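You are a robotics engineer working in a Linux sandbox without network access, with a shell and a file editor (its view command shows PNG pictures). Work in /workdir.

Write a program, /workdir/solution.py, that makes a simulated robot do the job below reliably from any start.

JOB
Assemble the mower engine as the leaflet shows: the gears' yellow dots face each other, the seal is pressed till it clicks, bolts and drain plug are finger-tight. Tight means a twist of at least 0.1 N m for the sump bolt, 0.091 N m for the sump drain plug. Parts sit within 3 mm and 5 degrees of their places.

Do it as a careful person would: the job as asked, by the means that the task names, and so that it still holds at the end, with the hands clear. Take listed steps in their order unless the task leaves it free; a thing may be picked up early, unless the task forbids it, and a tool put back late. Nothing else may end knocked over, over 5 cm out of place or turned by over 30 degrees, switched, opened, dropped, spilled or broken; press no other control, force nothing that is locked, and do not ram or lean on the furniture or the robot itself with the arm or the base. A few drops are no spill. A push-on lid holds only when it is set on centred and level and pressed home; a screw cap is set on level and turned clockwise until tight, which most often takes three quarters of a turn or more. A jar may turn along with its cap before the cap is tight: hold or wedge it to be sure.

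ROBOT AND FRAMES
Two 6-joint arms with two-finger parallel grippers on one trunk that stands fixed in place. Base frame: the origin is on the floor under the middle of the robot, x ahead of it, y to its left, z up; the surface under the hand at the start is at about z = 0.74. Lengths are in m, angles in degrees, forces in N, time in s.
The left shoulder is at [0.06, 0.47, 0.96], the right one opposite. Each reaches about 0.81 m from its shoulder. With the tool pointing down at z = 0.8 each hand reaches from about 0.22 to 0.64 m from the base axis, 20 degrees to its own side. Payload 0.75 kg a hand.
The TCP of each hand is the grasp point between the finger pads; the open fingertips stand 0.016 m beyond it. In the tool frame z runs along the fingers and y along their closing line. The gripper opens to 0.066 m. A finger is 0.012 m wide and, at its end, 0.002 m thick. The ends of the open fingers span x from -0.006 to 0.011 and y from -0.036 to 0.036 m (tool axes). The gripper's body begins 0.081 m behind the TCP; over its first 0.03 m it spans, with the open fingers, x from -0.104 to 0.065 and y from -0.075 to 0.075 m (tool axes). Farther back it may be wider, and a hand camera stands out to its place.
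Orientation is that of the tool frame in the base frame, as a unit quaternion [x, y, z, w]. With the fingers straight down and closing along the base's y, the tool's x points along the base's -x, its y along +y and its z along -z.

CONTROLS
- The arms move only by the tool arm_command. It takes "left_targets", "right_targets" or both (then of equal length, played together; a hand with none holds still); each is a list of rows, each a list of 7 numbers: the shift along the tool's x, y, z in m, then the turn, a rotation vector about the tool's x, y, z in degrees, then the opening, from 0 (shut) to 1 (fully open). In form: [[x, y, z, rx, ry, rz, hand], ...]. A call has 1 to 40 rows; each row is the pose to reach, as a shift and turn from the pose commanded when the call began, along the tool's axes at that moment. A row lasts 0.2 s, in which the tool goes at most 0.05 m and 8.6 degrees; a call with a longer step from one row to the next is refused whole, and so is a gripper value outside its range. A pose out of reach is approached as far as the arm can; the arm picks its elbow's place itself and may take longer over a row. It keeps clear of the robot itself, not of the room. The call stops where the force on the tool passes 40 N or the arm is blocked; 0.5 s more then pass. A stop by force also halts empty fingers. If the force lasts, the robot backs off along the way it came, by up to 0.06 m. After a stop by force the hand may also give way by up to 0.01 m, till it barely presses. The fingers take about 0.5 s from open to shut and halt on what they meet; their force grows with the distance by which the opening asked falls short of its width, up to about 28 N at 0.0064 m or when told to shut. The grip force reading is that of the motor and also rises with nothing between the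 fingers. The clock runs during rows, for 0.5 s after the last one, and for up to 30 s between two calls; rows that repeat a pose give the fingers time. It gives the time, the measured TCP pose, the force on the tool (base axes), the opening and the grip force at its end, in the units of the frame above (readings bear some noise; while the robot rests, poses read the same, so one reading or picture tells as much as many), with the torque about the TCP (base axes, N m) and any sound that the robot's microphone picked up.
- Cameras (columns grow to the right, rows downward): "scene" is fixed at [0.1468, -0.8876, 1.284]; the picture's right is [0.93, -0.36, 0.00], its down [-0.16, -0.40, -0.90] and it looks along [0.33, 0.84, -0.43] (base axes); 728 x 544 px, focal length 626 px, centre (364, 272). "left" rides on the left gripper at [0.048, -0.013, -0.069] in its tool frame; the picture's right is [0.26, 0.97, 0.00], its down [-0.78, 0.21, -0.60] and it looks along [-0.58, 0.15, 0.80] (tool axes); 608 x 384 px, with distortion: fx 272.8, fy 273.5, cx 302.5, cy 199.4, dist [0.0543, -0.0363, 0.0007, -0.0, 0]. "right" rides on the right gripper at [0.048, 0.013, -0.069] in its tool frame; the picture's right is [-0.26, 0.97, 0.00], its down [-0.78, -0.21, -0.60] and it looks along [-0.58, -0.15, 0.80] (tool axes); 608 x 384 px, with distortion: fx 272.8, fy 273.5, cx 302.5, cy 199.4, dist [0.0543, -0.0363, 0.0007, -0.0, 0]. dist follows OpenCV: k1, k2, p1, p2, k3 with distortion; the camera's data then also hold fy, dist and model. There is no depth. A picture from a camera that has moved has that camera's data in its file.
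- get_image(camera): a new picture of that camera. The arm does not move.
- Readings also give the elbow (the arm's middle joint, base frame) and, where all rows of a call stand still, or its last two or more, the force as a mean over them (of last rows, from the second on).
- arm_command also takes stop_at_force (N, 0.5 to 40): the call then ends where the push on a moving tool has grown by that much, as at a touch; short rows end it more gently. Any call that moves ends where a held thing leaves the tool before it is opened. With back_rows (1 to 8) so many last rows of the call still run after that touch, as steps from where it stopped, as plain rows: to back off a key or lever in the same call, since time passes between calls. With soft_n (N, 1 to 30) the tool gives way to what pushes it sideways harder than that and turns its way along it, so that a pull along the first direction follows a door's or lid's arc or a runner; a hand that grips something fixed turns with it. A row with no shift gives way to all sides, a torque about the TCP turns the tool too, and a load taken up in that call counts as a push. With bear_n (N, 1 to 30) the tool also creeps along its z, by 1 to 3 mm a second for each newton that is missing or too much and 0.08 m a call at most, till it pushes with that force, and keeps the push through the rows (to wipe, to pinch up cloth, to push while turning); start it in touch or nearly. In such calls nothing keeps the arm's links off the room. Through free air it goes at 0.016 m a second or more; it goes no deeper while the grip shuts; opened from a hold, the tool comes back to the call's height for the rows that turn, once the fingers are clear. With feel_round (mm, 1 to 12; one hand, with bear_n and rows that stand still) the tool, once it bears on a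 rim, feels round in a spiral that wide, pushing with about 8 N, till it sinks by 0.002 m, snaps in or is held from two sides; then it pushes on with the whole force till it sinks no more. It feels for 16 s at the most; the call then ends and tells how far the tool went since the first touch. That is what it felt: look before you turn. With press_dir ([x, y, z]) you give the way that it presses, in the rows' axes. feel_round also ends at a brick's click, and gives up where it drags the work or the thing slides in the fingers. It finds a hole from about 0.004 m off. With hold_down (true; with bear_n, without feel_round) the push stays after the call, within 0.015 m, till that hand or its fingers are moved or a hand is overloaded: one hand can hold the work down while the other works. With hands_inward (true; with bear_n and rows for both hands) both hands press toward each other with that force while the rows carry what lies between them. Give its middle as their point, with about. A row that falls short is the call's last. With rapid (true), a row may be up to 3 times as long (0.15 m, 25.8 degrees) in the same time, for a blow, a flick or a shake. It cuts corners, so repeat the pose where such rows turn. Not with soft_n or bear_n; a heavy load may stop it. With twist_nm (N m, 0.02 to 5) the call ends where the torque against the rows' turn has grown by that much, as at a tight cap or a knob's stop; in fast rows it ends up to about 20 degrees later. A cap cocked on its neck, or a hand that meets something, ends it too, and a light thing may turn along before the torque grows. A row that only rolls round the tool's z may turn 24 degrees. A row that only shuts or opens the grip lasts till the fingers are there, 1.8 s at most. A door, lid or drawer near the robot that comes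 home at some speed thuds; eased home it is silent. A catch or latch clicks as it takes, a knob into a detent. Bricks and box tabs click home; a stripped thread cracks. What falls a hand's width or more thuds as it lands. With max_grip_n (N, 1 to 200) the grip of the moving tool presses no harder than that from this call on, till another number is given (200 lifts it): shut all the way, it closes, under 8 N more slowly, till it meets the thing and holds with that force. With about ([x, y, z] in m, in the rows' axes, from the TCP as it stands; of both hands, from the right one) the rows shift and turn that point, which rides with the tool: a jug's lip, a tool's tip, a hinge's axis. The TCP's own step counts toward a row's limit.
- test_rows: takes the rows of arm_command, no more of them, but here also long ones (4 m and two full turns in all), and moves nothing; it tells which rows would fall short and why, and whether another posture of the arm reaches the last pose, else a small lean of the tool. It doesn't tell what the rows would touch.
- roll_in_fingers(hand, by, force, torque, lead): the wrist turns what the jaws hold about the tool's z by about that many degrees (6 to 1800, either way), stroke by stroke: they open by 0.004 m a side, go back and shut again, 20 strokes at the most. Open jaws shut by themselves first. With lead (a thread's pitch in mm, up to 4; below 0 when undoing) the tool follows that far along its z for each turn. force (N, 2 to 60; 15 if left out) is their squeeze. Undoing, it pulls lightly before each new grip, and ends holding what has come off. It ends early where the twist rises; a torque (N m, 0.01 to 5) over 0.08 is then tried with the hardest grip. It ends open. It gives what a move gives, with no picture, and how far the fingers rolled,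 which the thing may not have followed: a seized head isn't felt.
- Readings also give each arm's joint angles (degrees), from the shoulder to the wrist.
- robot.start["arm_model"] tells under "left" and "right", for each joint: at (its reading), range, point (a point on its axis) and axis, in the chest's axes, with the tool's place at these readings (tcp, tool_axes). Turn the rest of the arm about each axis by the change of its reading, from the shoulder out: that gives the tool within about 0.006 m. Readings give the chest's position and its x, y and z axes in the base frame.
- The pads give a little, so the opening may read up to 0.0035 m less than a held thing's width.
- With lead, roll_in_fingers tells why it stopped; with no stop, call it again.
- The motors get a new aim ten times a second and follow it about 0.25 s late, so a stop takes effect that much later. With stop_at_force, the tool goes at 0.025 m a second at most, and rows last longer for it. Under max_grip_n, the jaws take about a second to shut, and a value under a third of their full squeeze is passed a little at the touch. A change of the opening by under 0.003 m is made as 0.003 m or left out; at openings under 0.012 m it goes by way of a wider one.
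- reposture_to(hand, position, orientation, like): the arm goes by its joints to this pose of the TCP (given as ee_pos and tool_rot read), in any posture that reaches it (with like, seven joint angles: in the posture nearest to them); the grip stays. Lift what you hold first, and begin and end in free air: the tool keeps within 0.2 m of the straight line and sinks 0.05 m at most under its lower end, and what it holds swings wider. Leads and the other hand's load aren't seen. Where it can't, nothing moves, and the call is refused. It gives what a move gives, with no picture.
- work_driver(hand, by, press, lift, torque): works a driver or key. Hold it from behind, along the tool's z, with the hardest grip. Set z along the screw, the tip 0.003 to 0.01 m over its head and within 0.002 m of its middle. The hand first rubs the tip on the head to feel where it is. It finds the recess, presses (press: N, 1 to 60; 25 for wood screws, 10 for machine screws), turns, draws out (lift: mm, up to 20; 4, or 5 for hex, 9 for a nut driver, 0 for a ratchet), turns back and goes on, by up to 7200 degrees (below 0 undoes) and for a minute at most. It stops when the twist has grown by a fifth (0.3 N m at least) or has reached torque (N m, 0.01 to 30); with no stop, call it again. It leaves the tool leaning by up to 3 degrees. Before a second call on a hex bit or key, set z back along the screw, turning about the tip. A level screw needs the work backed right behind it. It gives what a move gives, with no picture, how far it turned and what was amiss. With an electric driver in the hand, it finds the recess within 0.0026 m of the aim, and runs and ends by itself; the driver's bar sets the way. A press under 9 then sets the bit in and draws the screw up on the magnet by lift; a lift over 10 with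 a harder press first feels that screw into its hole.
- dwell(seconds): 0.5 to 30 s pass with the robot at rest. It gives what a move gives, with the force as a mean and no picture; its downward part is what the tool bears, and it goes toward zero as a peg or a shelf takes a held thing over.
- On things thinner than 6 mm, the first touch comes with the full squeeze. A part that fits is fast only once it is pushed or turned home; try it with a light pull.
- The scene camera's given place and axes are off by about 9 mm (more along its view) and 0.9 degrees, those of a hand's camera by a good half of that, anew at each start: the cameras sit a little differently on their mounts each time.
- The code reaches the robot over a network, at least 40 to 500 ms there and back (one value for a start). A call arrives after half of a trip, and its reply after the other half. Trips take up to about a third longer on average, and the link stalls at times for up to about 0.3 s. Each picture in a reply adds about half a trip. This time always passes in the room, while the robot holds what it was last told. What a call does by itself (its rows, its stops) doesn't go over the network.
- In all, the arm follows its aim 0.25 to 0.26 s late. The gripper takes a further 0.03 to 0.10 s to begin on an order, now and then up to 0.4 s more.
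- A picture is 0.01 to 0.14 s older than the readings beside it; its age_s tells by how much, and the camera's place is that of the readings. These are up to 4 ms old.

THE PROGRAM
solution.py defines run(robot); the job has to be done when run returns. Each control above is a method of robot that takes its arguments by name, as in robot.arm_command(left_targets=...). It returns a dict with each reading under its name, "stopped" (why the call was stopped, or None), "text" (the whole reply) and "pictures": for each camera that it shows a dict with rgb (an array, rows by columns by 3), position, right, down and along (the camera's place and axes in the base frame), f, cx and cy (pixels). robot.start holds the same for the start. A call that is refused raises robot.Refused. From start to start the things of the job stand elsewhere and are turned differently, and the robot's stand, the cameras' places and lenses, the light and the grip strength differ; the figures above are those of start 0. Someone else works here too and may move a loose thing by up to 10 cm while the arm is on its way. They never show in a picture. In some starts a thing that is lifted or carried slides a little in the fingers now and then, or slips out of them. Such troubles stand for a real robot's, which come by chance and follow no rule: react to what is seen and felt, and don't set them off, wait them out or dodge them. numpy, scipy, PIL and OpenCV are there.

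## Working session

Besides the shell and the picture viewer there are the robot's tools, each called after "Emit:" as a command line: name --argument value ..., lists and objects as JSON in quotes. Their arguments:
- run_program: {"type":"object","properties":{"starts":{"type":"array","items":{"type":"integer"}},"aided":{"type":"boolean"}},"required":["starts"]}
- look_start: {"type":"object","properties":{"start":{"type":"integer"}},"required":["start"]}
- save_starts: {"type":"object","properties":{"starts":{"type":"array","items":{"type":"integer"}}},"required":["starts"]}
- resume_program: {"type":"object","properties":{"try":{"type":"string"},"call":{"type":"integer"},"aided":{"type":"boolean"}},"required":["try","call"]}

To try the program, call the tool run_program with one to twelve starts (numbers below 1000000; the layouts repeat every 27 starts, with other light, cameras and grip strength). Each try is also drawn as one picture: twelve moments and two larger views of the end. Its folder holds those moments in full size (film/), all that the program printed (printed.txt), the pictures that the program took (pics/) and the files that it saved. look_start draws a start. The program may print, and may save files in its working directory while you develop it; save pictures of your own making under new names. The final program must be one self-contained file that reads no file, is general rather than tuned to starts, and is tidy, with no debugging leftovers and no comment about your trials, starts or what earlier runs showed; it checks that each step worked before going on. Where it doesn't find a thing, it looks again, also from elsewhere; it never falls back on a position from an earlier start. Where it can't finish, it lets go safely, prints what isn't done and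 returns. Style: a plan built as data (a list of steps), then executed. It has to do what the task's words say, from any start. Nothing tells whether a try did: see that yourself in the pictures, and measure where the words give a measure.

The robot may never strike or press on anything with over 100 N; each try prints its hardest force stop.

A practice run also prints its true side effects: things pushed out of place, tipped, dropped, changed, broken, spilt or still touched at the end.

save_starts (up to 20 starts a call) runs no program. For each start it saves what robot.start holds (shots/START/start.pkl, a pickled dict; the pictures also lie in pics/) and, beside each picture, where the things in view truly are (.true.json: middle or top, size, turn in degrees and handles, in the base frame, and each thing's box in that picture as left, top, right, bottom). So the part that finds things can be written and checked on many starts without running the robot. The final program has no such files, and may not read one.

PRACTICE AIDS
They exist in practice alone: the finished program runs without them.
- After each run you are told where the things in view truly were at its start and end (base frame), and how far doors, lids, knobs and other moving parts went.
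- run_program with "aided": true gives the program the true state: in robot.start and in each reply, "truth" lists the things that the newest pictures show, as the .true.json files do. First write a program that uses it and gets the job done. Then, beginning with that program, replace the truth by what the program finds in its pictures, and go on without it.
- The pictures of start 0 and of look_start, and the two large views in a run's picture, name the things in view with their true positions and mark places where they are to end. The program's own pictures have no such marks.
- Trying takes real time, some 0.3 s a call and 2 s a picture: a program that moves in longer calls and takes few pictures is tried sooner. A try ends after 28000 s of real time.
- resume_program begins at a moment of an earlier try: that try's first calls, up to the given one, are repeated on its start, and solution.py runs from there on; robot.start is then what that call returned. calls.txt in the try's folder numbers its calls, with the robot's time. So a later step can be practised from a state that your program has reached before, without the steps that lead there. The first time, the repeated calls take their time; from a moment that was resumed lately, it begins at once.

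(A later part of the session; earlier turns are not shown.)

```bash
cd /workdir; ls; ls dev dev/src; wc -l dev/src/*.py
```

```text
data
dev
pics
runs
shots
solution.py
start0
v
dev:
__pycache__
ba0.py
build.py
cal_runs.py
cam.py
circ.py
cu.py
e2.py
e3.py
e4.py
ed.py
final_gauges.py
fit0.py
fit1.py
fit2.py
fit3.py
kin.py
lg.sh
lib.py
mont.py
pick_survey.py
plot.py
show.py
showat.py
showfull.py
showk.py
showlay.py
showtip.py
sol.sh
src
src_040
src_042
src_054
src_058
src_060
src_064
src_071
src_v1
t_bench.py
t_bolt.py
t_cal.py
t_cal2.py
t_cal3.py
t_cam.py
t_cam2.py
t_cam3.py
t_chk.py
t_col.py
t_cov.py
t_dim.py
t_dim2.py
t_dot.py
t_dowel.py
t_drift.py
t_drop.py
t_find.py
t_fix.py
t_foul.py
t_gas.py
t_gas2.py
t_gas3.py
t_gear.py
t_grip.py
t_hard.py
t_map.py
t_meas.py
t_one.py
t_pin.py
t_rake.py
t_rake2.py
t_rake3.py
t_reach.py
t_seal.py
t_see.py
t_servo.py
t_spring.py
t_stand.py
t_step.py
t_tint.py
t_touch.py
t_why.py
t_why2.py
tr.py
x0.py
x_body.py
x_one.py
x_pinch.py
x_plug.py
x_probe.py
x_servo.py
x_servo2.py
x_servo3.py
x_soft.py
x_soft2.py
x_soft3.py
x_soft4.py
x_survey.py

dev/src:
a_base.py
b_camera.py
c_arm.py
d_survey.py
e_shapes.py
f_fit.py
g_find.py
h_room.py
i_plan.py
j_shop.py
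   206 dev/src/a_base.py
   189 dev/src/b_camera.py
   292 dev/src/c_arm.py
    16 dev/src/d_survey.py
   268 dev/src/e_shapes.py
   188 dev/src/f_fit.py
   334 dev/src/g_find.py
   168 dev/src/h_room.py
   210 dev/src/i_plan.py
   769 dev/src/j_shop.py
  2640 total
```

```bash
cd /workdir; diff -u dev/src_071/i_plan.py dev/src/i_plan.py; diff -u dev/src_071/j_shop.py dev/src/j_shop.py
```

```text
--- dev/src_071/i_plan.py	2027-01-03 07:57:17.531090652 +0000
+++ dev/src/i_plan.py	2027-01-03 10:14:22.950928584 +0000
@@ -48,7 +48,7 @@
 def easy_picks(arms, thing, relief, limit=np.inf):
     """The ways to take a thing with any hold that may cost less than the limit, the easiest first."""
     found = []
-    for hold in HOLDS[thing.kind]:
+    for hold in [UPENDED] if upside_down(thing) else HOLDS[thing.kind]:
         if hold.cost <= min([limit, *(pick.cost for pick in found)]):
             found += picks(arms, thing.kind, hold, thing.T, relief)
     return sorted(found, key=lambda pick: pick.cost)
@@ -187,3 +187,24 @@
 
     def seating(self, arm, grip, hold):
         return self.pushing(arm, grip)[:2] if hold == self.hold else (np.inf, None)
+
+
+class Tipping(Routes):
+    """The ways in which the arms can tip a camshaft that lies upside down over the rim of its gear."""
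+
+    def arc(self, T, count):
+        """Its poses from this one till it is past its balance, and the way in which the hand then draws back."""
+        ahead, body = unit(-T[:3, 2] * [1, 1, 0]), self.thing.at(T).points()
+        rim = carry(T, UP * 42 * MM) + 40 * MM * np.cross(T[:3, 2], np.cross(UP, ahead)) * -1
+        poses = [turned(T, rot(np.cross(UP, ahead) * turn), rim) for turn in np.linspace(0, lean(T) - 75 * DEG, count)]
+        return np.array([shifted(P, UP * (body[:, 2].min() - self.thing.at(P).points()[:, 2].min())) for P in poses]), (40 * ahead + 25 * UP) * MM
+
+    def direct(self, T, relief=None):
+        (poses, back), table = self.arc(T, 4), grips(self.kind, UPENDED).reshape(-1, 4, 4)
+        if relief and relief.room(poses[1:], self.thing.at(pose()).points(), 3.0, -5 * MM).min() < 3 * MM:
+            return Pick(np.inf, None, None, None)
+        options = []
+        for arm in self.arms:
+            costs = np.max([awkwardness(arm, P @ table, HOVER, relief, 26 * MM) for P in (*poses, shifted(poses[-1], back))], axis=0)
+            options.append(Pick(costs.min(), arm, UPENDED, table[costs.argmin()]))
+        return cheapest(options)
--- dev/src_071/j_shop.py	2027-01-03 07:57:17.531032001 +0000
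+++ dev/src/j_shop.py	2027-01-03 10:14:22.975341960 +0000
@@ -187,18 +187,18 @@
         self.park([other for other in self.arms if other is not arm])
         self.move(arm, goal, opening)
 
-    def stand_over(self, point, tip, opening, rise, without=None, rolling=False, shunned=()):
-        """Brings a point of a hand over a point, as upright as it reaches; returns the arm and its pose down there."""
+    def stand_over(self, point, tip, opening, rise, without=None, rolling=False, shunned=(), slope=np.zeros(3)):
+        """Brings a point of a hand over a point, as upright as it reaches and with one finger up a slope; returns the arm and its pose down there."""
         relief, options = self.relief(without), []
         stances = [(0, turn) for turn in range(-150, 151, 15)] + list(itertools.product(range(2, 33, 2), (0, -15, 15, -30, 30)))
         for arm, (slant, turn) in itertools.product(self.arms, np.array(stances) * DEG):
             axes = tool_axes(bearing(point - arm.chain.shoulder) + turn, slant)
             # Slanting fingers dip as they roll.
             tool = pose(point + UP * rolling * np.sin(slant) * 10 * MM, axes) @ pose(-tip)
-            sweep = np.array([spun(tool, side * stroke_for(tool) / 2) for side in ((-1, 0, 1) if rolling else (0,))])
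+            sweep = np.array([spun(tool, side * stroke_for(tool) / 2) for side in (np.linspace(-1, 1, 7) if rolling else (0,))])
             cost = awkwardness(arm, sweep, rise, relief, opening).max() + slant / (4 * DEG) + abs(turn) / (90 * DEG)
             cost += sum(12 * np.exp(-norm(carry(tool, arm.mount[:3, 3]) - view.eye) / (60 * MM)) for view in shunned)
-            options.append((cost + 0.5 * (arm is not self.busy), arm, tool))
+            options.append((cost + 200 * (slope @ axes[:, 0]) ** 2 + 0.5 * (arm is not self.busy), arm, tool))
         cost, arm, tool = cheapest(options)
         note('stand', arm.hand, cost, float(np.arccos(-tool[2, 2]) / DEG))  #dev
         if not np.isfinite(cost):
@@ -308,7 +308,7 @@
         near = shifted(tool, UP * np.clip(thing.points()[:, 2].max() - carry(tool, PAD)[2] + 5 * MM, 8 * MM, 22 * MM))
         arm.glide(near)
         arm.settle(near, carry(near, PAD), slacks(1, 1.5, 1.5, 1.5), 5)
-        if pick.hold.floor < 0:
+        if thing.kind in THIN:
             # A thin thing may need the fingertips right on the bench, but they must not drag there.
             arm.poise(tool, carry(tool, PAD), slacks(0.8, 1.2, 1, 1))
             arm.dip(arm.tool[2, 3] - tool[2, 3] + 0.7 * MM)
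@@ -331,17 +331,20 @@
         self.load = Load(arm, thing, pick.hold, squared(pick.grip, pick.hold))
         note('shut', arm.width / MM, arm.reply[arm.hand + '_finger_force'], gap(inverse(pick.grip), self.load.inside) / SCALE)  #dev
 
-    def take(self, thing, pick):
+    def grasp(self, thing, pick):
         arm, relief = pick.arm, self.relief(thing)
         widths = np.minimum(pick.hold.across * MM + np.array([12, 9, 6]) * MM, OPEN)
         _, opening = cheapest((awkwardness(arm, thing.T @ pick.grip[None], HOVER, relief, w)[0] - w / (8 * MM), w) for w in widths)
         self.travel(arm, shifted(thing.T @ pick.grip, UP * HOVER), opening)
         self.recognise(arm, thing)
         self.close_on(thing, pick)
-        if arm.strained:
+
+    def take(self, thing, pick):
+        self.grasp(thing, pick)
+        if pick.arm.strained:
             self.draw_in()
         else:
-            arm.lift(HOVER)
+            pick.arm.lift(HOVER)
         self.load.check(self.others(thing))
 
     def let_go(self, rise):
@@ -366,7 +369,8 @@
     def lay_aside(self):
         """Sets the load down on a free place, or else where it came from."""
         load = self.load
-        spot = None if load.thing.kind in BROAD else Routes(self, step_of(load.thing), load.thing).stopover(load.arm, load.grip, load.hold)[1]
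+        routes = (Tipping if load.hold == UPENDED else Routes)(self, step_of(load.thing), load.thing)
+        spot = None if load.thing.kind in BROAD else routes.stopover(load.arm, load.grip, load.hold)[1]
         self.put_down(load.origin if spot is None else spot)
 
     def easiest(self, thing):
@@ -387,6 +391,25 @@
             if rests_on(other, thing):
                 self.shift(other)
 
+    def turn_over(self, camshaft):
+        """Tips the camshaft right side up, or else moves it to where that can be done."""
+        routes = Tipping(self, step_of(camshaft), camshaft)
+        pick = routes.direct(camshaft.T, routes.relief)
+        note('tipping', pick.cost, self.easiest(camshaft).cost)  #dev
+        if pick.cost > CORNERED:
+            self.shift(camshaft)
+        else:
+            self.grasp(camshaft, pick)
+            arm, (poses, back) = pick.arm, routes.arc(self.load.T, 20)
+            arm.burden = 0.0
+            arm.follow(arm.readings(poses @ self.load.grip), free=False)
+            note('tipped', gap(self.load.T, poses[-1]) / SCALE, arm.force, view=arm.look(), things=[camshaft.at(self.load.T)])  #dev
+            camshaft.T, self.load = poses[-1], None
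+            arm.grip(26 * MM)
+            arm.glide(shifted(arm.tool, back), 0.03)
+            arm.lift(HOVER)
+        self.seek(camshaft)
+
     def bring(self, routes, detour):
         """Carries the load over its place and returns its pose for letting go; or sets it down for a better grip."""
         load, arm = self.load, self.load.arm
@@ -429,7 +452,7 @@
         """Pushes a thing out of a corner with the tip of a bolt; says whether there was a way to."""
         bolts, last = [other for other in self.loose if other.kind == 'bolt' and other is not thing], np.zeros(3)
         for detour in DETOUR * np.arange(1, 9):
-            if not bolts or not self.strokes or self.easiest(thing).cost < TIGHT:
+            if not bolts or not self.strokes or thing.kind in BURDENS or self.easiest(thing).cost < TIGHT:
                 break
             bolt = self.load.thing if self.load else min(bolts, key=lambda bolt: self.easiest(bolt).cost)
             routes = Raking(self, bolt, thing, last)
@@ -484,6 +507,9 @@
         parts = [thing for thing in self.loose if thing.kind == step.kind]
         for thing in parts:
             self.uncover(thing)
+            for _ in range(3):
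+                if upside_down(thing):
+                    self.turn_over(thing)
         cost, thing = cheapest((self.easiest(thing).cost, thing) for thing in parts)
         if cost > CORNERED and step.kind not in BROAD:
             self.dislodge(thing)
@@ -540,7 +566,7 @@
 
     def touch(self, point, proud, opening, rise, thing):
         """Sets the fingertips on a thing that is so much higher than a point; returns the arm and its pose at the point."""
-        arm, tool = self.stand_over(point, TIP, opening, rise, thing)
+        arm, tool = self.stand_over(point, TIP, opening, rise, thing, slope=thing.T[:3, 2] * [1, 1, 0] * (opening > 0))
         # Of slanting fingertips only one corner bears.
         tool = tool @ pose([-5 * MM * np.tanh(np.arccos(min(-tool[2, 2], 1)) / (3 * DEG)), 0, 0])
         arm.settle(shifted(tool, UP * rise), point + UP * rise, slacks(1, 2, 1, 3), 4)
@@ -550,8 +576,9 @@
         return arm, tool
 
     def press(self, step, thing, proud):
-        """Presses a part home with the fingertips."""
+        """Presses a part home with the fingertips, its high side first."""
         top = carry(self.place_of(step, step.seat), UP * thing.shape.high[2])
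+        proud += np.sin(lean(thing.T)) * PRESSING[step.kind] / 2 * MM
         rise = max(HOVER, proud + 14 * MM, clearance(step, step.seat + thing.shape.high[2] / MM))
         arm, home = self.touch(top, max(proud, 0), PRESSING[step.kind] * MM, rise, thing)
         arm.shove(shifted(home, -UP * 3 * MM), 32 if step.kind == 'seal' else 26 if step.finish else 14)
```

```bash
cd /workdir; cat dev/src/a_base.py dev/src/c_arm.py
```

```text
"""Assembles the bottom end of a mower engine as its leaflet shows.

The robot first calibrates both arms on the grain of the bench and maps the parts by fitting
edge models to its hand cameras' pictures. Then it works through PLAN. Each part is looked at
again before it is taken, measured in the fingers, set in and checked on its seat.

Lengths are in metres and angles in radians, but for the shapes, which are drawn in millimetres.
Poses are 4 x 4 matrices in the robot's base frame.
"""
import copy
import functools
import itertools
from collections import Counter, namedtuple

import cv2
import numpy as np
from scipy.spatial.transform import Rotation

MM = 1e-3
DEG = np.pi / 180
BENCH, BENCH_SIZE = 0.74, np.array([0.6, 1.0])
UP = np.array([0.0, 0.0, 1.0])


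class Trouble(Exception):
    """A step did not go as it should."""


# ---------------------------------------------------------------------------- geometry

def rot_x(a):
    c, s = np.cos(a), np.sin(a)
    return np.array([[1, 0, 0], [0, c, -s], [0, s, c]])


def rot_y(a):
    c, s = np.cos(a), np.sin(a)
    return np.array([[c, 0, s], [0, 1, 0], [-s, 0, c]])


def rot_z(a):
    c, s = np.cos(a), np.sin(a)
    return np.array([[c, -s, 0], [s, c, 0], [0, 0, 1]])


def rot(vector):
    return cv2.Rodrigues(np.asarray(vector, float))[0]


def rotvec(matrix):
    return Rotation.from_matrix(matrix).as_rotvec()


def pose(position=(0, 0, 0), rotation=None):
    T = np.eye(4)
    T[:3, 3] = position
    if rotation is not None:
        T[:3, :3] = rotation
    return T


def inverse(T):
    return pose(-T[:3, :3].T @ T[:3, 3], T[:3, :3].T)


def carry(T, points):
    return np.asarray(points) @ T[:3, :3].T + T[:3, 3]


def shifted(T, by):
    return pose(T[:3, 3] + by, T[:3, :3])


def nudged(T, step):
    """T moved by step[:3] and turned about its own origin by step[3:], in base axes."""
    return pose(T[:3, 3] + step[:3], rot(step[3:]) @ T[:3, :3])


def turned(T, rotation, point):
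    """T turned about a point."""
    return pose(point + rotation @ (T[:3, 3] - point), rotation @ T[:3, :3])


def gap(A, B):
    """The nudge that takes A to B."""
    return np.r_[B[:3, 3] - A[:3, 3], rotvec(B[:3, :3] @ A[:3, :3].T)]


def norm(v):
    return np.linalg.norm(v, axis=-1)


def unit(v):
    return v / np.maximum(norm(v), 1e-12)[..., None]


def wrap(a, period=2 * np.pi):
    return (a + period / 2) % period - period / 2


def bearing(v):
    return np.arctan2(v[1], v[0])


def level(a):
    return np.array([np.cos(a), np.sin(a), 0.0])


def lean(T):
    return np.arccos(np.clip(T[2, 2], -1, 1))


def righting(axis, to=UP):
    """The smallest rotation that takes axis to another direction."""
    normal = np.cross(axis, to)
    return rot(unit(normal) * np.arctan2(norm(normal), axis @ to))


def tool_axes(heading, pitch=0.0):
    """Fingers down, the camera facing along heading, the tips swung that way by pitch."""
    return rot_z(heading) @ rot_y(-pitch) @ np.diag([-1.0, 1.0, -1.0])


# ---------------------------------------------------------------------------- kinematics

class Chain:
    """The six joints of one arm: waist, shoulder, elbow, forearm roll, wrist, tool roll."""

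    UPPER, BEND, FORE, HAND = np.hypot(0.3, 0.06), np.arctan2(0.06, 0.3), 0.3, 0.1997
    FLANGE = np.array([[0.0, 0, 1], [0, 1, 0], [-1, 0, 0]])
    LOW = np.array([-170, -95, 22, -150, 9, -168]) * DEG
    HIGH = np.array([170, 70, 165, 150, 120, 168]) * DEG

    def __init__(self, side, shoulder):
        self.side, self.shoulder = side, shoulder

    def links(self, q, longer=(0.0, 0.0)):
        """The tool's pose, and each joint's axis and a point on it."""
        s = self.side
        waist = rot_z(s * q[0])
        elbow = self.shoulder + (waist @ rot_y(q[1] + self.BEND))[:, 2] * (self.UPPER + longer[0])
        fore = waist @ rot_y(q[1] + q[2] - np.pi / 2)
        wrist = elbow + fore[:, 0] * (self.FORE + longer[1])
        rolled = fore @ rot_x(s * q[3])
        hand = rolled @ rot_y(q[4]) @ rot_x(s * q[5])
        axes = np.array([s * UP, waist[:, 1], waist[:, 1], s * fore[:, 0], rolled[:, 1], s * hand[:, 0]])
        points = np.array([self.shoulder, self.shoulder, elbow, wrist, wrist, wrist])
        return pose(wrist + hand[:, 0] * self.HAND, hand @ self.FLANGE), axes, points

    def forward(self, q):
        return self.links(q)[0]

    def jacobian(self, q, point=None):
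        T, axes, points = self.links(q)
        return np.vstack([np.cross(axes, (T[:3, 3] if point is None else point) - points).T, axes.T])

    def weight(self, q, burden=0.0):
        """The torque on each joint of the arm's own weight, and of so many kilograms in its fingers."""
        T, axes, points = self.links(q)
        torque = np.zeros(6)
        for mass, centre, joints in ((0.8, (points[1] + points[2]) / 2, 2), (0.6, (points[2] + points[3]) / 2, 3),
                                     (0.7, carry(T, [-0.01, 0, -0.12]), 6), (burden, carry(T, [0, 0, 0.01]), 6)):
            arm = centre - points
            torque[:joints] += (9.81 * mass * (axes[:, 1] * arm[:, 0] - axes[:, 0] * arm[:, 1]))[:joints]
        return torque

    def strain(self, q, T, burden):
        """The weight's torque on the shoulder, for stacks of joint angles with their poses."""
        elbow = self.UPPER * np.sin(q[..., 1] + self.BEND)
        wrist = elbow + self.FORE * np.sin(q[..., 1] + q[..., 2])
        offset = T[..., :2, 3] - self.shoulder[:2]
        tool = offset[..., 0] * np.cos(q[..., 0]) + offset[..., 1] * np.sin(self.side * q[..., 0])
        return 9.81 * (0.7 * elbow + 0.72 * wrist + (0.28 + burden) * tool)

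    def backward(self, T):
        """The joint angles for a pose or a stack of poses, elbow up; not numbers out of reach."""
        w = T[..., :3, 3] - T[..., :3, 2] * self.HAND - self.shoulder
        d = np.where((norm(w) > 0.1) & (norm(w) < self.UPPER + self.FORE), norm(w), np.nan)
        heading = np.arctan2(w[..., 1], w[..., 0])
        at_shoulder = np.arccos((self.UPPER ** 2 + d * d - self.FORE ** 2) / (2 * self.UPPER * d))
        at_elbow = np.arccos((self.UPPER ** 2 + self.FORE ** 2 - d * d) / (2 * self.UPPER * self.FORE))
        shoulder = np.arctan2(norm(w[..., :2]), w[..., 2]) - at_shoulder - self.BEND
        elbow = np.pi - at_elbow + self.BEND
        c, s, dip = np.cos(heading), np.sin(heading), shoulder + elbow - np.pi / 2
        fore = np.stack([c * np.cos(dip), s * np.cos(dip), -np.sin(dip), -s, c, 0 * c,
                         c * np.sin(dip), s * np.sin(dip), np.cos(dip)], -1).reshape(*d.shape, 3, 3)
        M = fore @ T[..., :3, :3] @ self.FLANGE.T
        return np.stack([self.side * heading, shoulder, elbow, self.side * np.arctan2(M[..., 1, 0], -M[..., 2, 0]),
                         np.arccos(np.clip(M[..., 0, 0], -1, 1)), self.side * np.arctan2(M[..., 0, 1], M[..., 0, 2])], -1)

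    def leeway(self, q):
        """How far the joint nearest to the end of its range is from it."""
        return np.nan_to_num(np.minimum(q - self.LOW, self.HIGH - q).min(-1), nan=-1.0)

    def from_reply(self, reply, hand):
        """Joint angles that fit all of a reply's rounded readings best."""
        q = np.array(reply[hand + '_joint angles'])[[0, 1, 3, 4, 5, 6]] * DEG
        read = pose(reply[hand + '_ee_pos'], Rotation.from_quat(reply[hand + '_tool_rot']).as_matrix())
        T, _, points = self.links(q)
        at_elbow = self.jacobian(q, points[2])[:3] * [1, 1, 0, 0, 0, 0]
        scale = np.repeat([1e4, 8e2], 3)
        A = np.vstack([self.jacobian(q) * scale[:, None], at_elbow * 1e4, np.eye(6) * 1.6e3])
        b = np.r_[gap(T, read) * scale, (reply[hand + '_elbow'] - points[2]) * 1e4, np.zeros(6)]
        return q + np.linalg.lstsq(A, b, rcond=None)[0]




# ---------------------------------------------------------------------------- arms

OPEN, SHOULDER = 66 * MM, np.eye(6)[1]
FINGER = np.array([(9.0, 0, 15.2), (-0.3, 0, 14.9), (-1.7, 0, 13.2), (8.8, 2.1, 14.2), (-1.2, 2.1, 13.6),
                   (-22.8, 5.9, -45.5), (20, 5, -40), (20.6, 27.7, -44.4), (-14, 24, -45),
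                   (-26, 8, -60), (14, 8, -60), (15, 30, -60), (-18, 30, -60)]) * MM


def finger_corners(width):
    """The corners of the two fingers in the tool's frame."""
    return [(FINGER + [0, width / 2, 0]) * [1, side, 1] for side in (1, -1)]


def eased(count):
    return [t * t * (3 - 2 * t) for t in np.arange(1, count + 1) / count]


class Arm:
    """One arm with its camera. Its poses are true ones, by way of the calibrated errors."""

    # joint zeros, camera's place and turn, give under weight, base's place and lean, link lengths
    SPREAD = np.r_[np.array([0.7, 0.7, 0.7, 4, 3, 2]) * DEG, [5 * MM] * 3, np.array([0.5, 0.5, 0.1]) * DEG,
                   np.array([0.1, 0.15, 0.1]) * DEG, [2 * MM] * 3, [0.3 * DEG] * 2, [1 * MM] * 2]
    # how far a joint trails its aim, how much it gives to a N m, and how its resting place scatters
    PLAY = np.array([0.15, 0.75, 0.38, 0.15, 0.17, 0.15]) * DEG
    GIVE = np.array([0, 0.195, 0.08, 0.5, 0.5, 0]) * DEG
    SPRING = np.array([1.3, 0.26, 0.14, 3, 0.8, 3]) * DEG
    SCATTER = np.array([0.06, 0.1, 0.11, 0.08, 0.13, 0.1]) * DEG
    # the torque (N m) against which the shoulder still rises freely
    STRENGTH = 9.35

    def __init__(self, robot, hand):
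        self.robot, self.hand = robot, hand
        self.side = -1 if hand == 'left' else 1
        self.chain = Chain(self.side, np.array([0.06, -0.47 * self.side, 0.96]))
        self.errors, self.tips, self.wood, self.clicks = np.zeros(len(self.SPREAD)), np.eye(4), None, 0
        self.read(robot.start)
        self.mount = inverse(self.chain.forward(self.q)) @ View(robot.start['pictures'][hand]).T
        self.aim, self.sure, self.opening, self.burden = self.q.copy(), False, OPEN, 0.0
        self.leads, self.mishaps = np.array([-self.PLAY, self.PLAY]), []

    def read(self, reply):
        self.q = self.chain.from_reply(reply, self.hand)
        self.width = reply[self.hand + '_gripper_width']
        self.force = np.array(reply[self.hand + '_contact_force'])
        self.clicks += any(sound in str(reply.get('heard')) for sound in ('snap', 'click'))
        return reply

    def hand_pose(self, q, e):
        bent = q + e[:6] + np.r_[0, e[12:14], 0, e[14], 0] * self.chain.weight(q)
        T = turned(self.chain.links(bent, e[20:22])[0], rot([e[18], e[19], 0]), self.chain.shoulder)
        return shifted(T, e[15:18])

    def camera_pose(self, q, errors=None):
        e = self.errors if errors is None else errors
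        return self.hand_pose(q, e) @ nudged(self.mount, e[6:12])

    def tool_pose(self, q):
        return self.hand_pose(q, self.errors) @ self.tips

    @property
    def tool(self):
        return self.tool_pose(self.q)

    @property
    def strained(self):
        return self.chain.strain(self.q, self.tool, self.burden) > self.STRENGTH

    def joints_for(self, T):
        """The readings at which the tool truly has this pose; None out of reach."""
        q = self.rough_joints(T)
        if self.chain.leeway(q) < -5 * DEG:
            return None
        for _ in range(3):
            q = q + np.linalg.solve(self.chain.jacobian(q + self.errors[:6]), gap(self.tool_pose(q), T))
        return q if self.chain.leeway(q) > 0 and norm(gap(self.tool_pose(q), T)) < 1e-4 else None

    def rough_joints(self, T):
        moved = T.copy()
        moved[..., :3, 3] -= self.errors[15:18] + T[..., :3, 2] * self.tips[2, 3]
        return self.chain.backward(moved) - self.errors[:6]

    def sag(self, q):
        """The joints give twice as much to a load as to the weight that their motors know of."""
        return -self.GIVE * self.chain.weight(q, 2 * self.burden)

    def rows_between(self, a, b):
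        way = gap(self.chain.forward(a), self.chain.forward(b))
        rolls_only = np.abs(a - b)[:5].max() < 1e-9
        return max(norm(way[:3]) / 0.042, norm(way[3:]) / ((18 if rolls_only else 7.5) * DEG), np.abs(a - b).max() / (18 * DEG), 1e-6)

    def bridged(self, aims):
        """These aims, with more between those that are too far apart for one row."""
        return [q for a, b in zip([self.aim, *aims], aims) for q in np.linspace(a, b, int(self.rows_between(a, b) / 1.1) + 2)[1:]]

    def send(self, aims, opening=None, **options):
        """Plays joint aims as rows; says whether all of them ran."""
        aims, opening = self.bridged(aims), self.opening if opening is None else opening
        for first in range(0, len(aims), 40):
            back = inverse(self.chain.forward(self.aim))
            steps = [back @ self.chain.forward(q) for q in aims[first:first + 40]]
            rows = [[*map(float, T[:3, 3]), *map(float, rotvec(T[:3, :3]) / DEG), float(np.clip(opening / OPEN, 0, 1))]
                    for T in steps]
            self.reply = self.read(self.robot.arm_command(**{self.hand + '_targets': rows}, **options))
            self.aim, self.opening = aims[first:first + 40][-1], opening
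            trace(self)  #dev
            if self.reply['stopped'] or 'out of reach' in self.reply['text']:
                self.aim, self.sure = self.q + self.sag(self.q), False
                return False
        return True

    def resume(self):
        """Makes the commanded pose known again after a stop."""
        if not self.sure:
            self.aim = self.q + self.sag(self.q)
            T = self.chain.forward(self.aim)
            try:
                self.read(self.robot.reposture_to(hand=self.hand, position=T[:3, 3].tolist(),
                                                  orientation=Rotation.from_matrix(T[:3, :3]).as_quat().tolist()))
                self.sure = True
            except self.robot.Refused:
                pass

    def follow(self, path, extra=0.0, free=True, **options):
        """Leads the joints through these readings, each by as much as its friction asks."""
        self.resume()
        steps = np.diff([self.q, *path], axis=0)
        travel = np.abs(steps).sum(0)
        lead, aims = self.leads.mean(0), []
        for q, step in zip(path, steps):
            lead = np.where((travel > 0.04 * DEG) & (step != 0), np.where(step > 0, self.leads[1], self.leads[0]), lead)
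            aims.append(q + self.sag(q) + lead + extra)
        ran = self.send(aims, **options)
        if ran and free:
            short = np.clip(path[-1] - self.q, -0.5 * DEG, 0.5 * DEG) * (travel > 1.5 * DEG)
            self.leads += short * (0.15 * (self.leads == lead) + 0.1)
        return ran

    def paced(self, way, pace):
        """Rows along a close-set way of readings, with a gentle start and end."""
        rows = np.cumsum([0, *map(self.rows_between, way, way[1:])])
        count = int(rows[-1] / pace) + 4
        speeds = np.minimum(np.minimum(np.arange(count), np.arange(count)[::-1]) + 0.7, 3)
        return list(np.array([np.interp(np.cumsum(speeds) / speeds.sum() * rows[-1], rows, joint) for joint in np.transpose(way)]).T)

    def ladder(self, q):
        """Readings from these straight up, or up by the shoulder where the arm cannot."""
        rungs = [q]
        while len(rungs) < 15:
            higher = self.joints_for(shifted(self.tool_pose(rungs[-1]), UP * 15 * MM))
            steady = higher is not None and np.abs(higher - rungs[-1]).max() < 12 * DEG and higher[2] > min(rungs[-1][2], 28 * DEG)
            rungs.append(higher if steady else rungs[-1] - SHOULDER * 1.5 * DEG)
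        return rungs

    def lift(self, rise):
        self.resume()
        self.follow(self.paced(self.ladder(self.q)[:int(rise / (15 * MM) + 1.8)], 0.25))

    def readings(self, poses):
        path = [self.joints_for(T) for T in poses]
        if any(q is None for q in path):
            raise Trouble('the %s arm does not reach' % self.hand)
        return path

    def glide(self, T, speed=0.06, free=True):
        """Goes in a straight line to this pose."""
        self.resume()
        start = self.tool
        way = gap(start, T)
        rows = int(max(norm(way[:3]), norm(way[3:]) * 0.2) / speed / 0.2) + 2
        return self.follow(self.readings([nudged(start, way * t) for t in eased(rows)]), free=free)

    def settle(self, T, point, slack, patience):
        """Trims the pose till it is within slack of T, as seen at a point, by the joints that do it best.

        The rows of slack weigh a nudge. As the joints come to rest by chance, the slack grows with the tries.
        """
        in_tool, extra = carry(inverse(T), point), np.zeros(6)
        for attempt in range(4 * patience):
            here = self.tool @ pose(in_tool)
            miss = slack @ gap(here, T @ pose(in_tool))
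            if norm(miss) < 1 + (attempt / patience) ** 2:
                return
            J = slack @ self.chain.jacobian(self.q + self.errors[:6], here[:3, 3])
            options, stiff = [], self.chain.strain(self.q, here, self.burden) > self.STRENGTH + 0.4
            for chosen in np.array(list(itertools.product((0, 1), repeat=6)))[1:]:
                A = J * chosen
                step = np.linalg.solve(A.T @ A + np.eye(6) / (10 * DEG) ** 2, A.T @ miss)
                if step[1] >= 0 or not stiff:
                    options.append((norm(miss - A @ step) ** 2 + ((A * self.SCATTER) ** 2).sum(), step))
            goal = self.q + min(options, key=lambda option: option[0])[1]
            if not self.follow([goal], extra):
                break
            extra = 0.8 * extra + 0.35 * np.clip(goal - self.q, -0.4 * DEG, 0.4 * DEG)
        raise Trouble('the %s arm is held up' % self.hand)

    def arc(self, q, point):
        """The nudge of a point of the tool, and the joints' turn, as the shoulder alone lifts it by a metre."""
        nudge = self.chain.jacobian(q + self.errors[:6], point)[:, 1]
        return nudge / nudge[2], SHOULDER / nudge[2]

    def poise(self, T, point, slack, height=3 * MM):
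        """Settles just above a pose, on the arc along which the shoulder alone takes a point of the tool down to it."""
        q, = self.readings([T])
        nudge, turn = self.arc(q, point)
        above, upward = self.tool_pose(q + turn * height), np.eye(6)[2]
        self.glide(above, 0.03)
        self.settle(above, point + nudge[:3] * height, slack @ (np.eye(6) - np.outer(nudge - upward, upward)), 10)

    def dip(self, depth):
        """Goes down by the shoulder alone, which strays least."""
        turn = self.arc(self.q, self.tool[:3, 3])[1]
        self.follow([self.q - turn * depth * t for t in eased(6)], free=False)

    def bear(self, T, force, rows=4):
        """Leans on what the tool touches at this pose with a straight force."""
        self.resume()
        q, = self.readings([T])
        torque = self.chain.jacobian(q + self.errors[:6])[:3].T @ force
        aim = q + self.sag(q) + self.SPRING * torque + self.PLAY * np.tanh(self.SPRING * torque / self.PLAY)
        return self.send([self.aim + (aim - self.aim) * t for t in eased(rows)] + [aim])

    def shove(self, T, most, stray=np.inf):
        """Leans on what lies under the tool, harder whenever it sinks no more, till the tool is down at this pose, strays or clicks."""
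        clicks = self.clicks
        for force in range(2, most + 1, 3):
            before = np.inf
            while 0 < (height := self.tool[2, 3] - T[2, 3]) < before - 0.5 * MM:
                ran, before = self.bear(shifted(T, UP * height), -UP * force), height
                note('bear', force, gap(T, self.tool) / SCALE, self.force)  #dev
                if not ran or norm(gap(T, self.tool)[:2]) > stray or self.clicks > clicks or self.force[2] > max(most + 5, 31):
                    return

    def relax(self):
        self.bear(self.tool, np.zeros(3), 3)

    def haul(self, T):
        """Lifts a heavy load to the height of this pose and draws it in till the shoulder has strength to spare.

        Far out the shoulder only creeps, so the elbow does the lifting.
        """
        across = np.cross(UP, unit((T[:3, 3] - self.chain.shoulder) * [1, 1, 0]))
        kept, free = np.vstack([np.r_[across, 0, 0, 0], np.eye(6)[2:]]), [0, 2, 3, 4, 5]
        for _ in range(250):
            below = T[2, 3] - self.tool[2, 3]
            if not self.strained and below < 12 * MM:
                return
            for rise in (30 * MM, 10 * MM, 0, -10 * MM):
                q, goal = self.q.copy(), shifted(T, UP * min(rise - below, 0))
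                for _ in range(3):
                    q[free] += np.linalg.solve((kept @ self.chain.jacobian(q))[:, free], kept @ gap(self.tool_pose(q), goal))
                if self.chain.leeway(q) > -3 * DEG:
                    break
            aim = q + self.sag(q) - SHOULDER * 2.3 * DEG
            if not self.send([self.aim + (aim - self.aim) * t for t in eased(6)] + [aim] * 24):
                break
            note('haul', self.q / DEG, self.tool[2, 3] - T[2, 3], float(self.chain.strain(self.q, self.tool, self.burden)))  #dev
        raise Trouble('the %s arm cannot lift its load' % self.hand)

    def grip(self, opening):
        self.send([self.aim] * 3, opening)

    def pinch(self, width):
        """Shuts the fingers softly. Once they are on their way it asks for more, but too little to move them, so that the motor adds no force."""
        for _ in range(3):
            self.grip(width + 5 * MM)
            # The fingers' zero drifts, and they go to whole millimetres.
            first, self.opening = width + MM * (self.width < width + 4.78 * MM), width + 1.7 * MM
            rows = [[0, 0, 0, 0, 0, 0.2, first / OPEN]] + [[0] * 6 + [self.opening / OPEN]] * 3
            self.reply = self.read(self.robot.arm_command(**{self.hand + '_targets': rows}))
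            self.sure = self.sure and not self.reply['stopped']
            if self.width < width + 1.38 * MM:
                return

    def roll(self, angle, opening, **options):
        """Sets the fingers, then rolls them clockwise; says whether they got all the way."""
        return self.send([self.aim] * 2 + [self.aim + np.eye(6)[5] * self.side * angle], opening, **options)

    def look(self, carried=()):
        view = View(self.robot.get_image(camera=self.hand)['pictures'][self.hand])
        seen = self.chain.backward(view.T @ inverse(self.mount))
        if np.abs(seen - self.q).max() > 0.06 * DEG:
            self.q = seen
        view.arm, view.q, view.width = self, self.q.copy(), self.width
        return self.place(view, carried)

    def place(self, view, carried=()):
        view.tool, view.T = self.tool_pose(view.q), self.camera_pose(view.q)
        view.hide([*carried, *(carry(view.tool, corners) for corners in finger_corners(view.width))])
        return view
```

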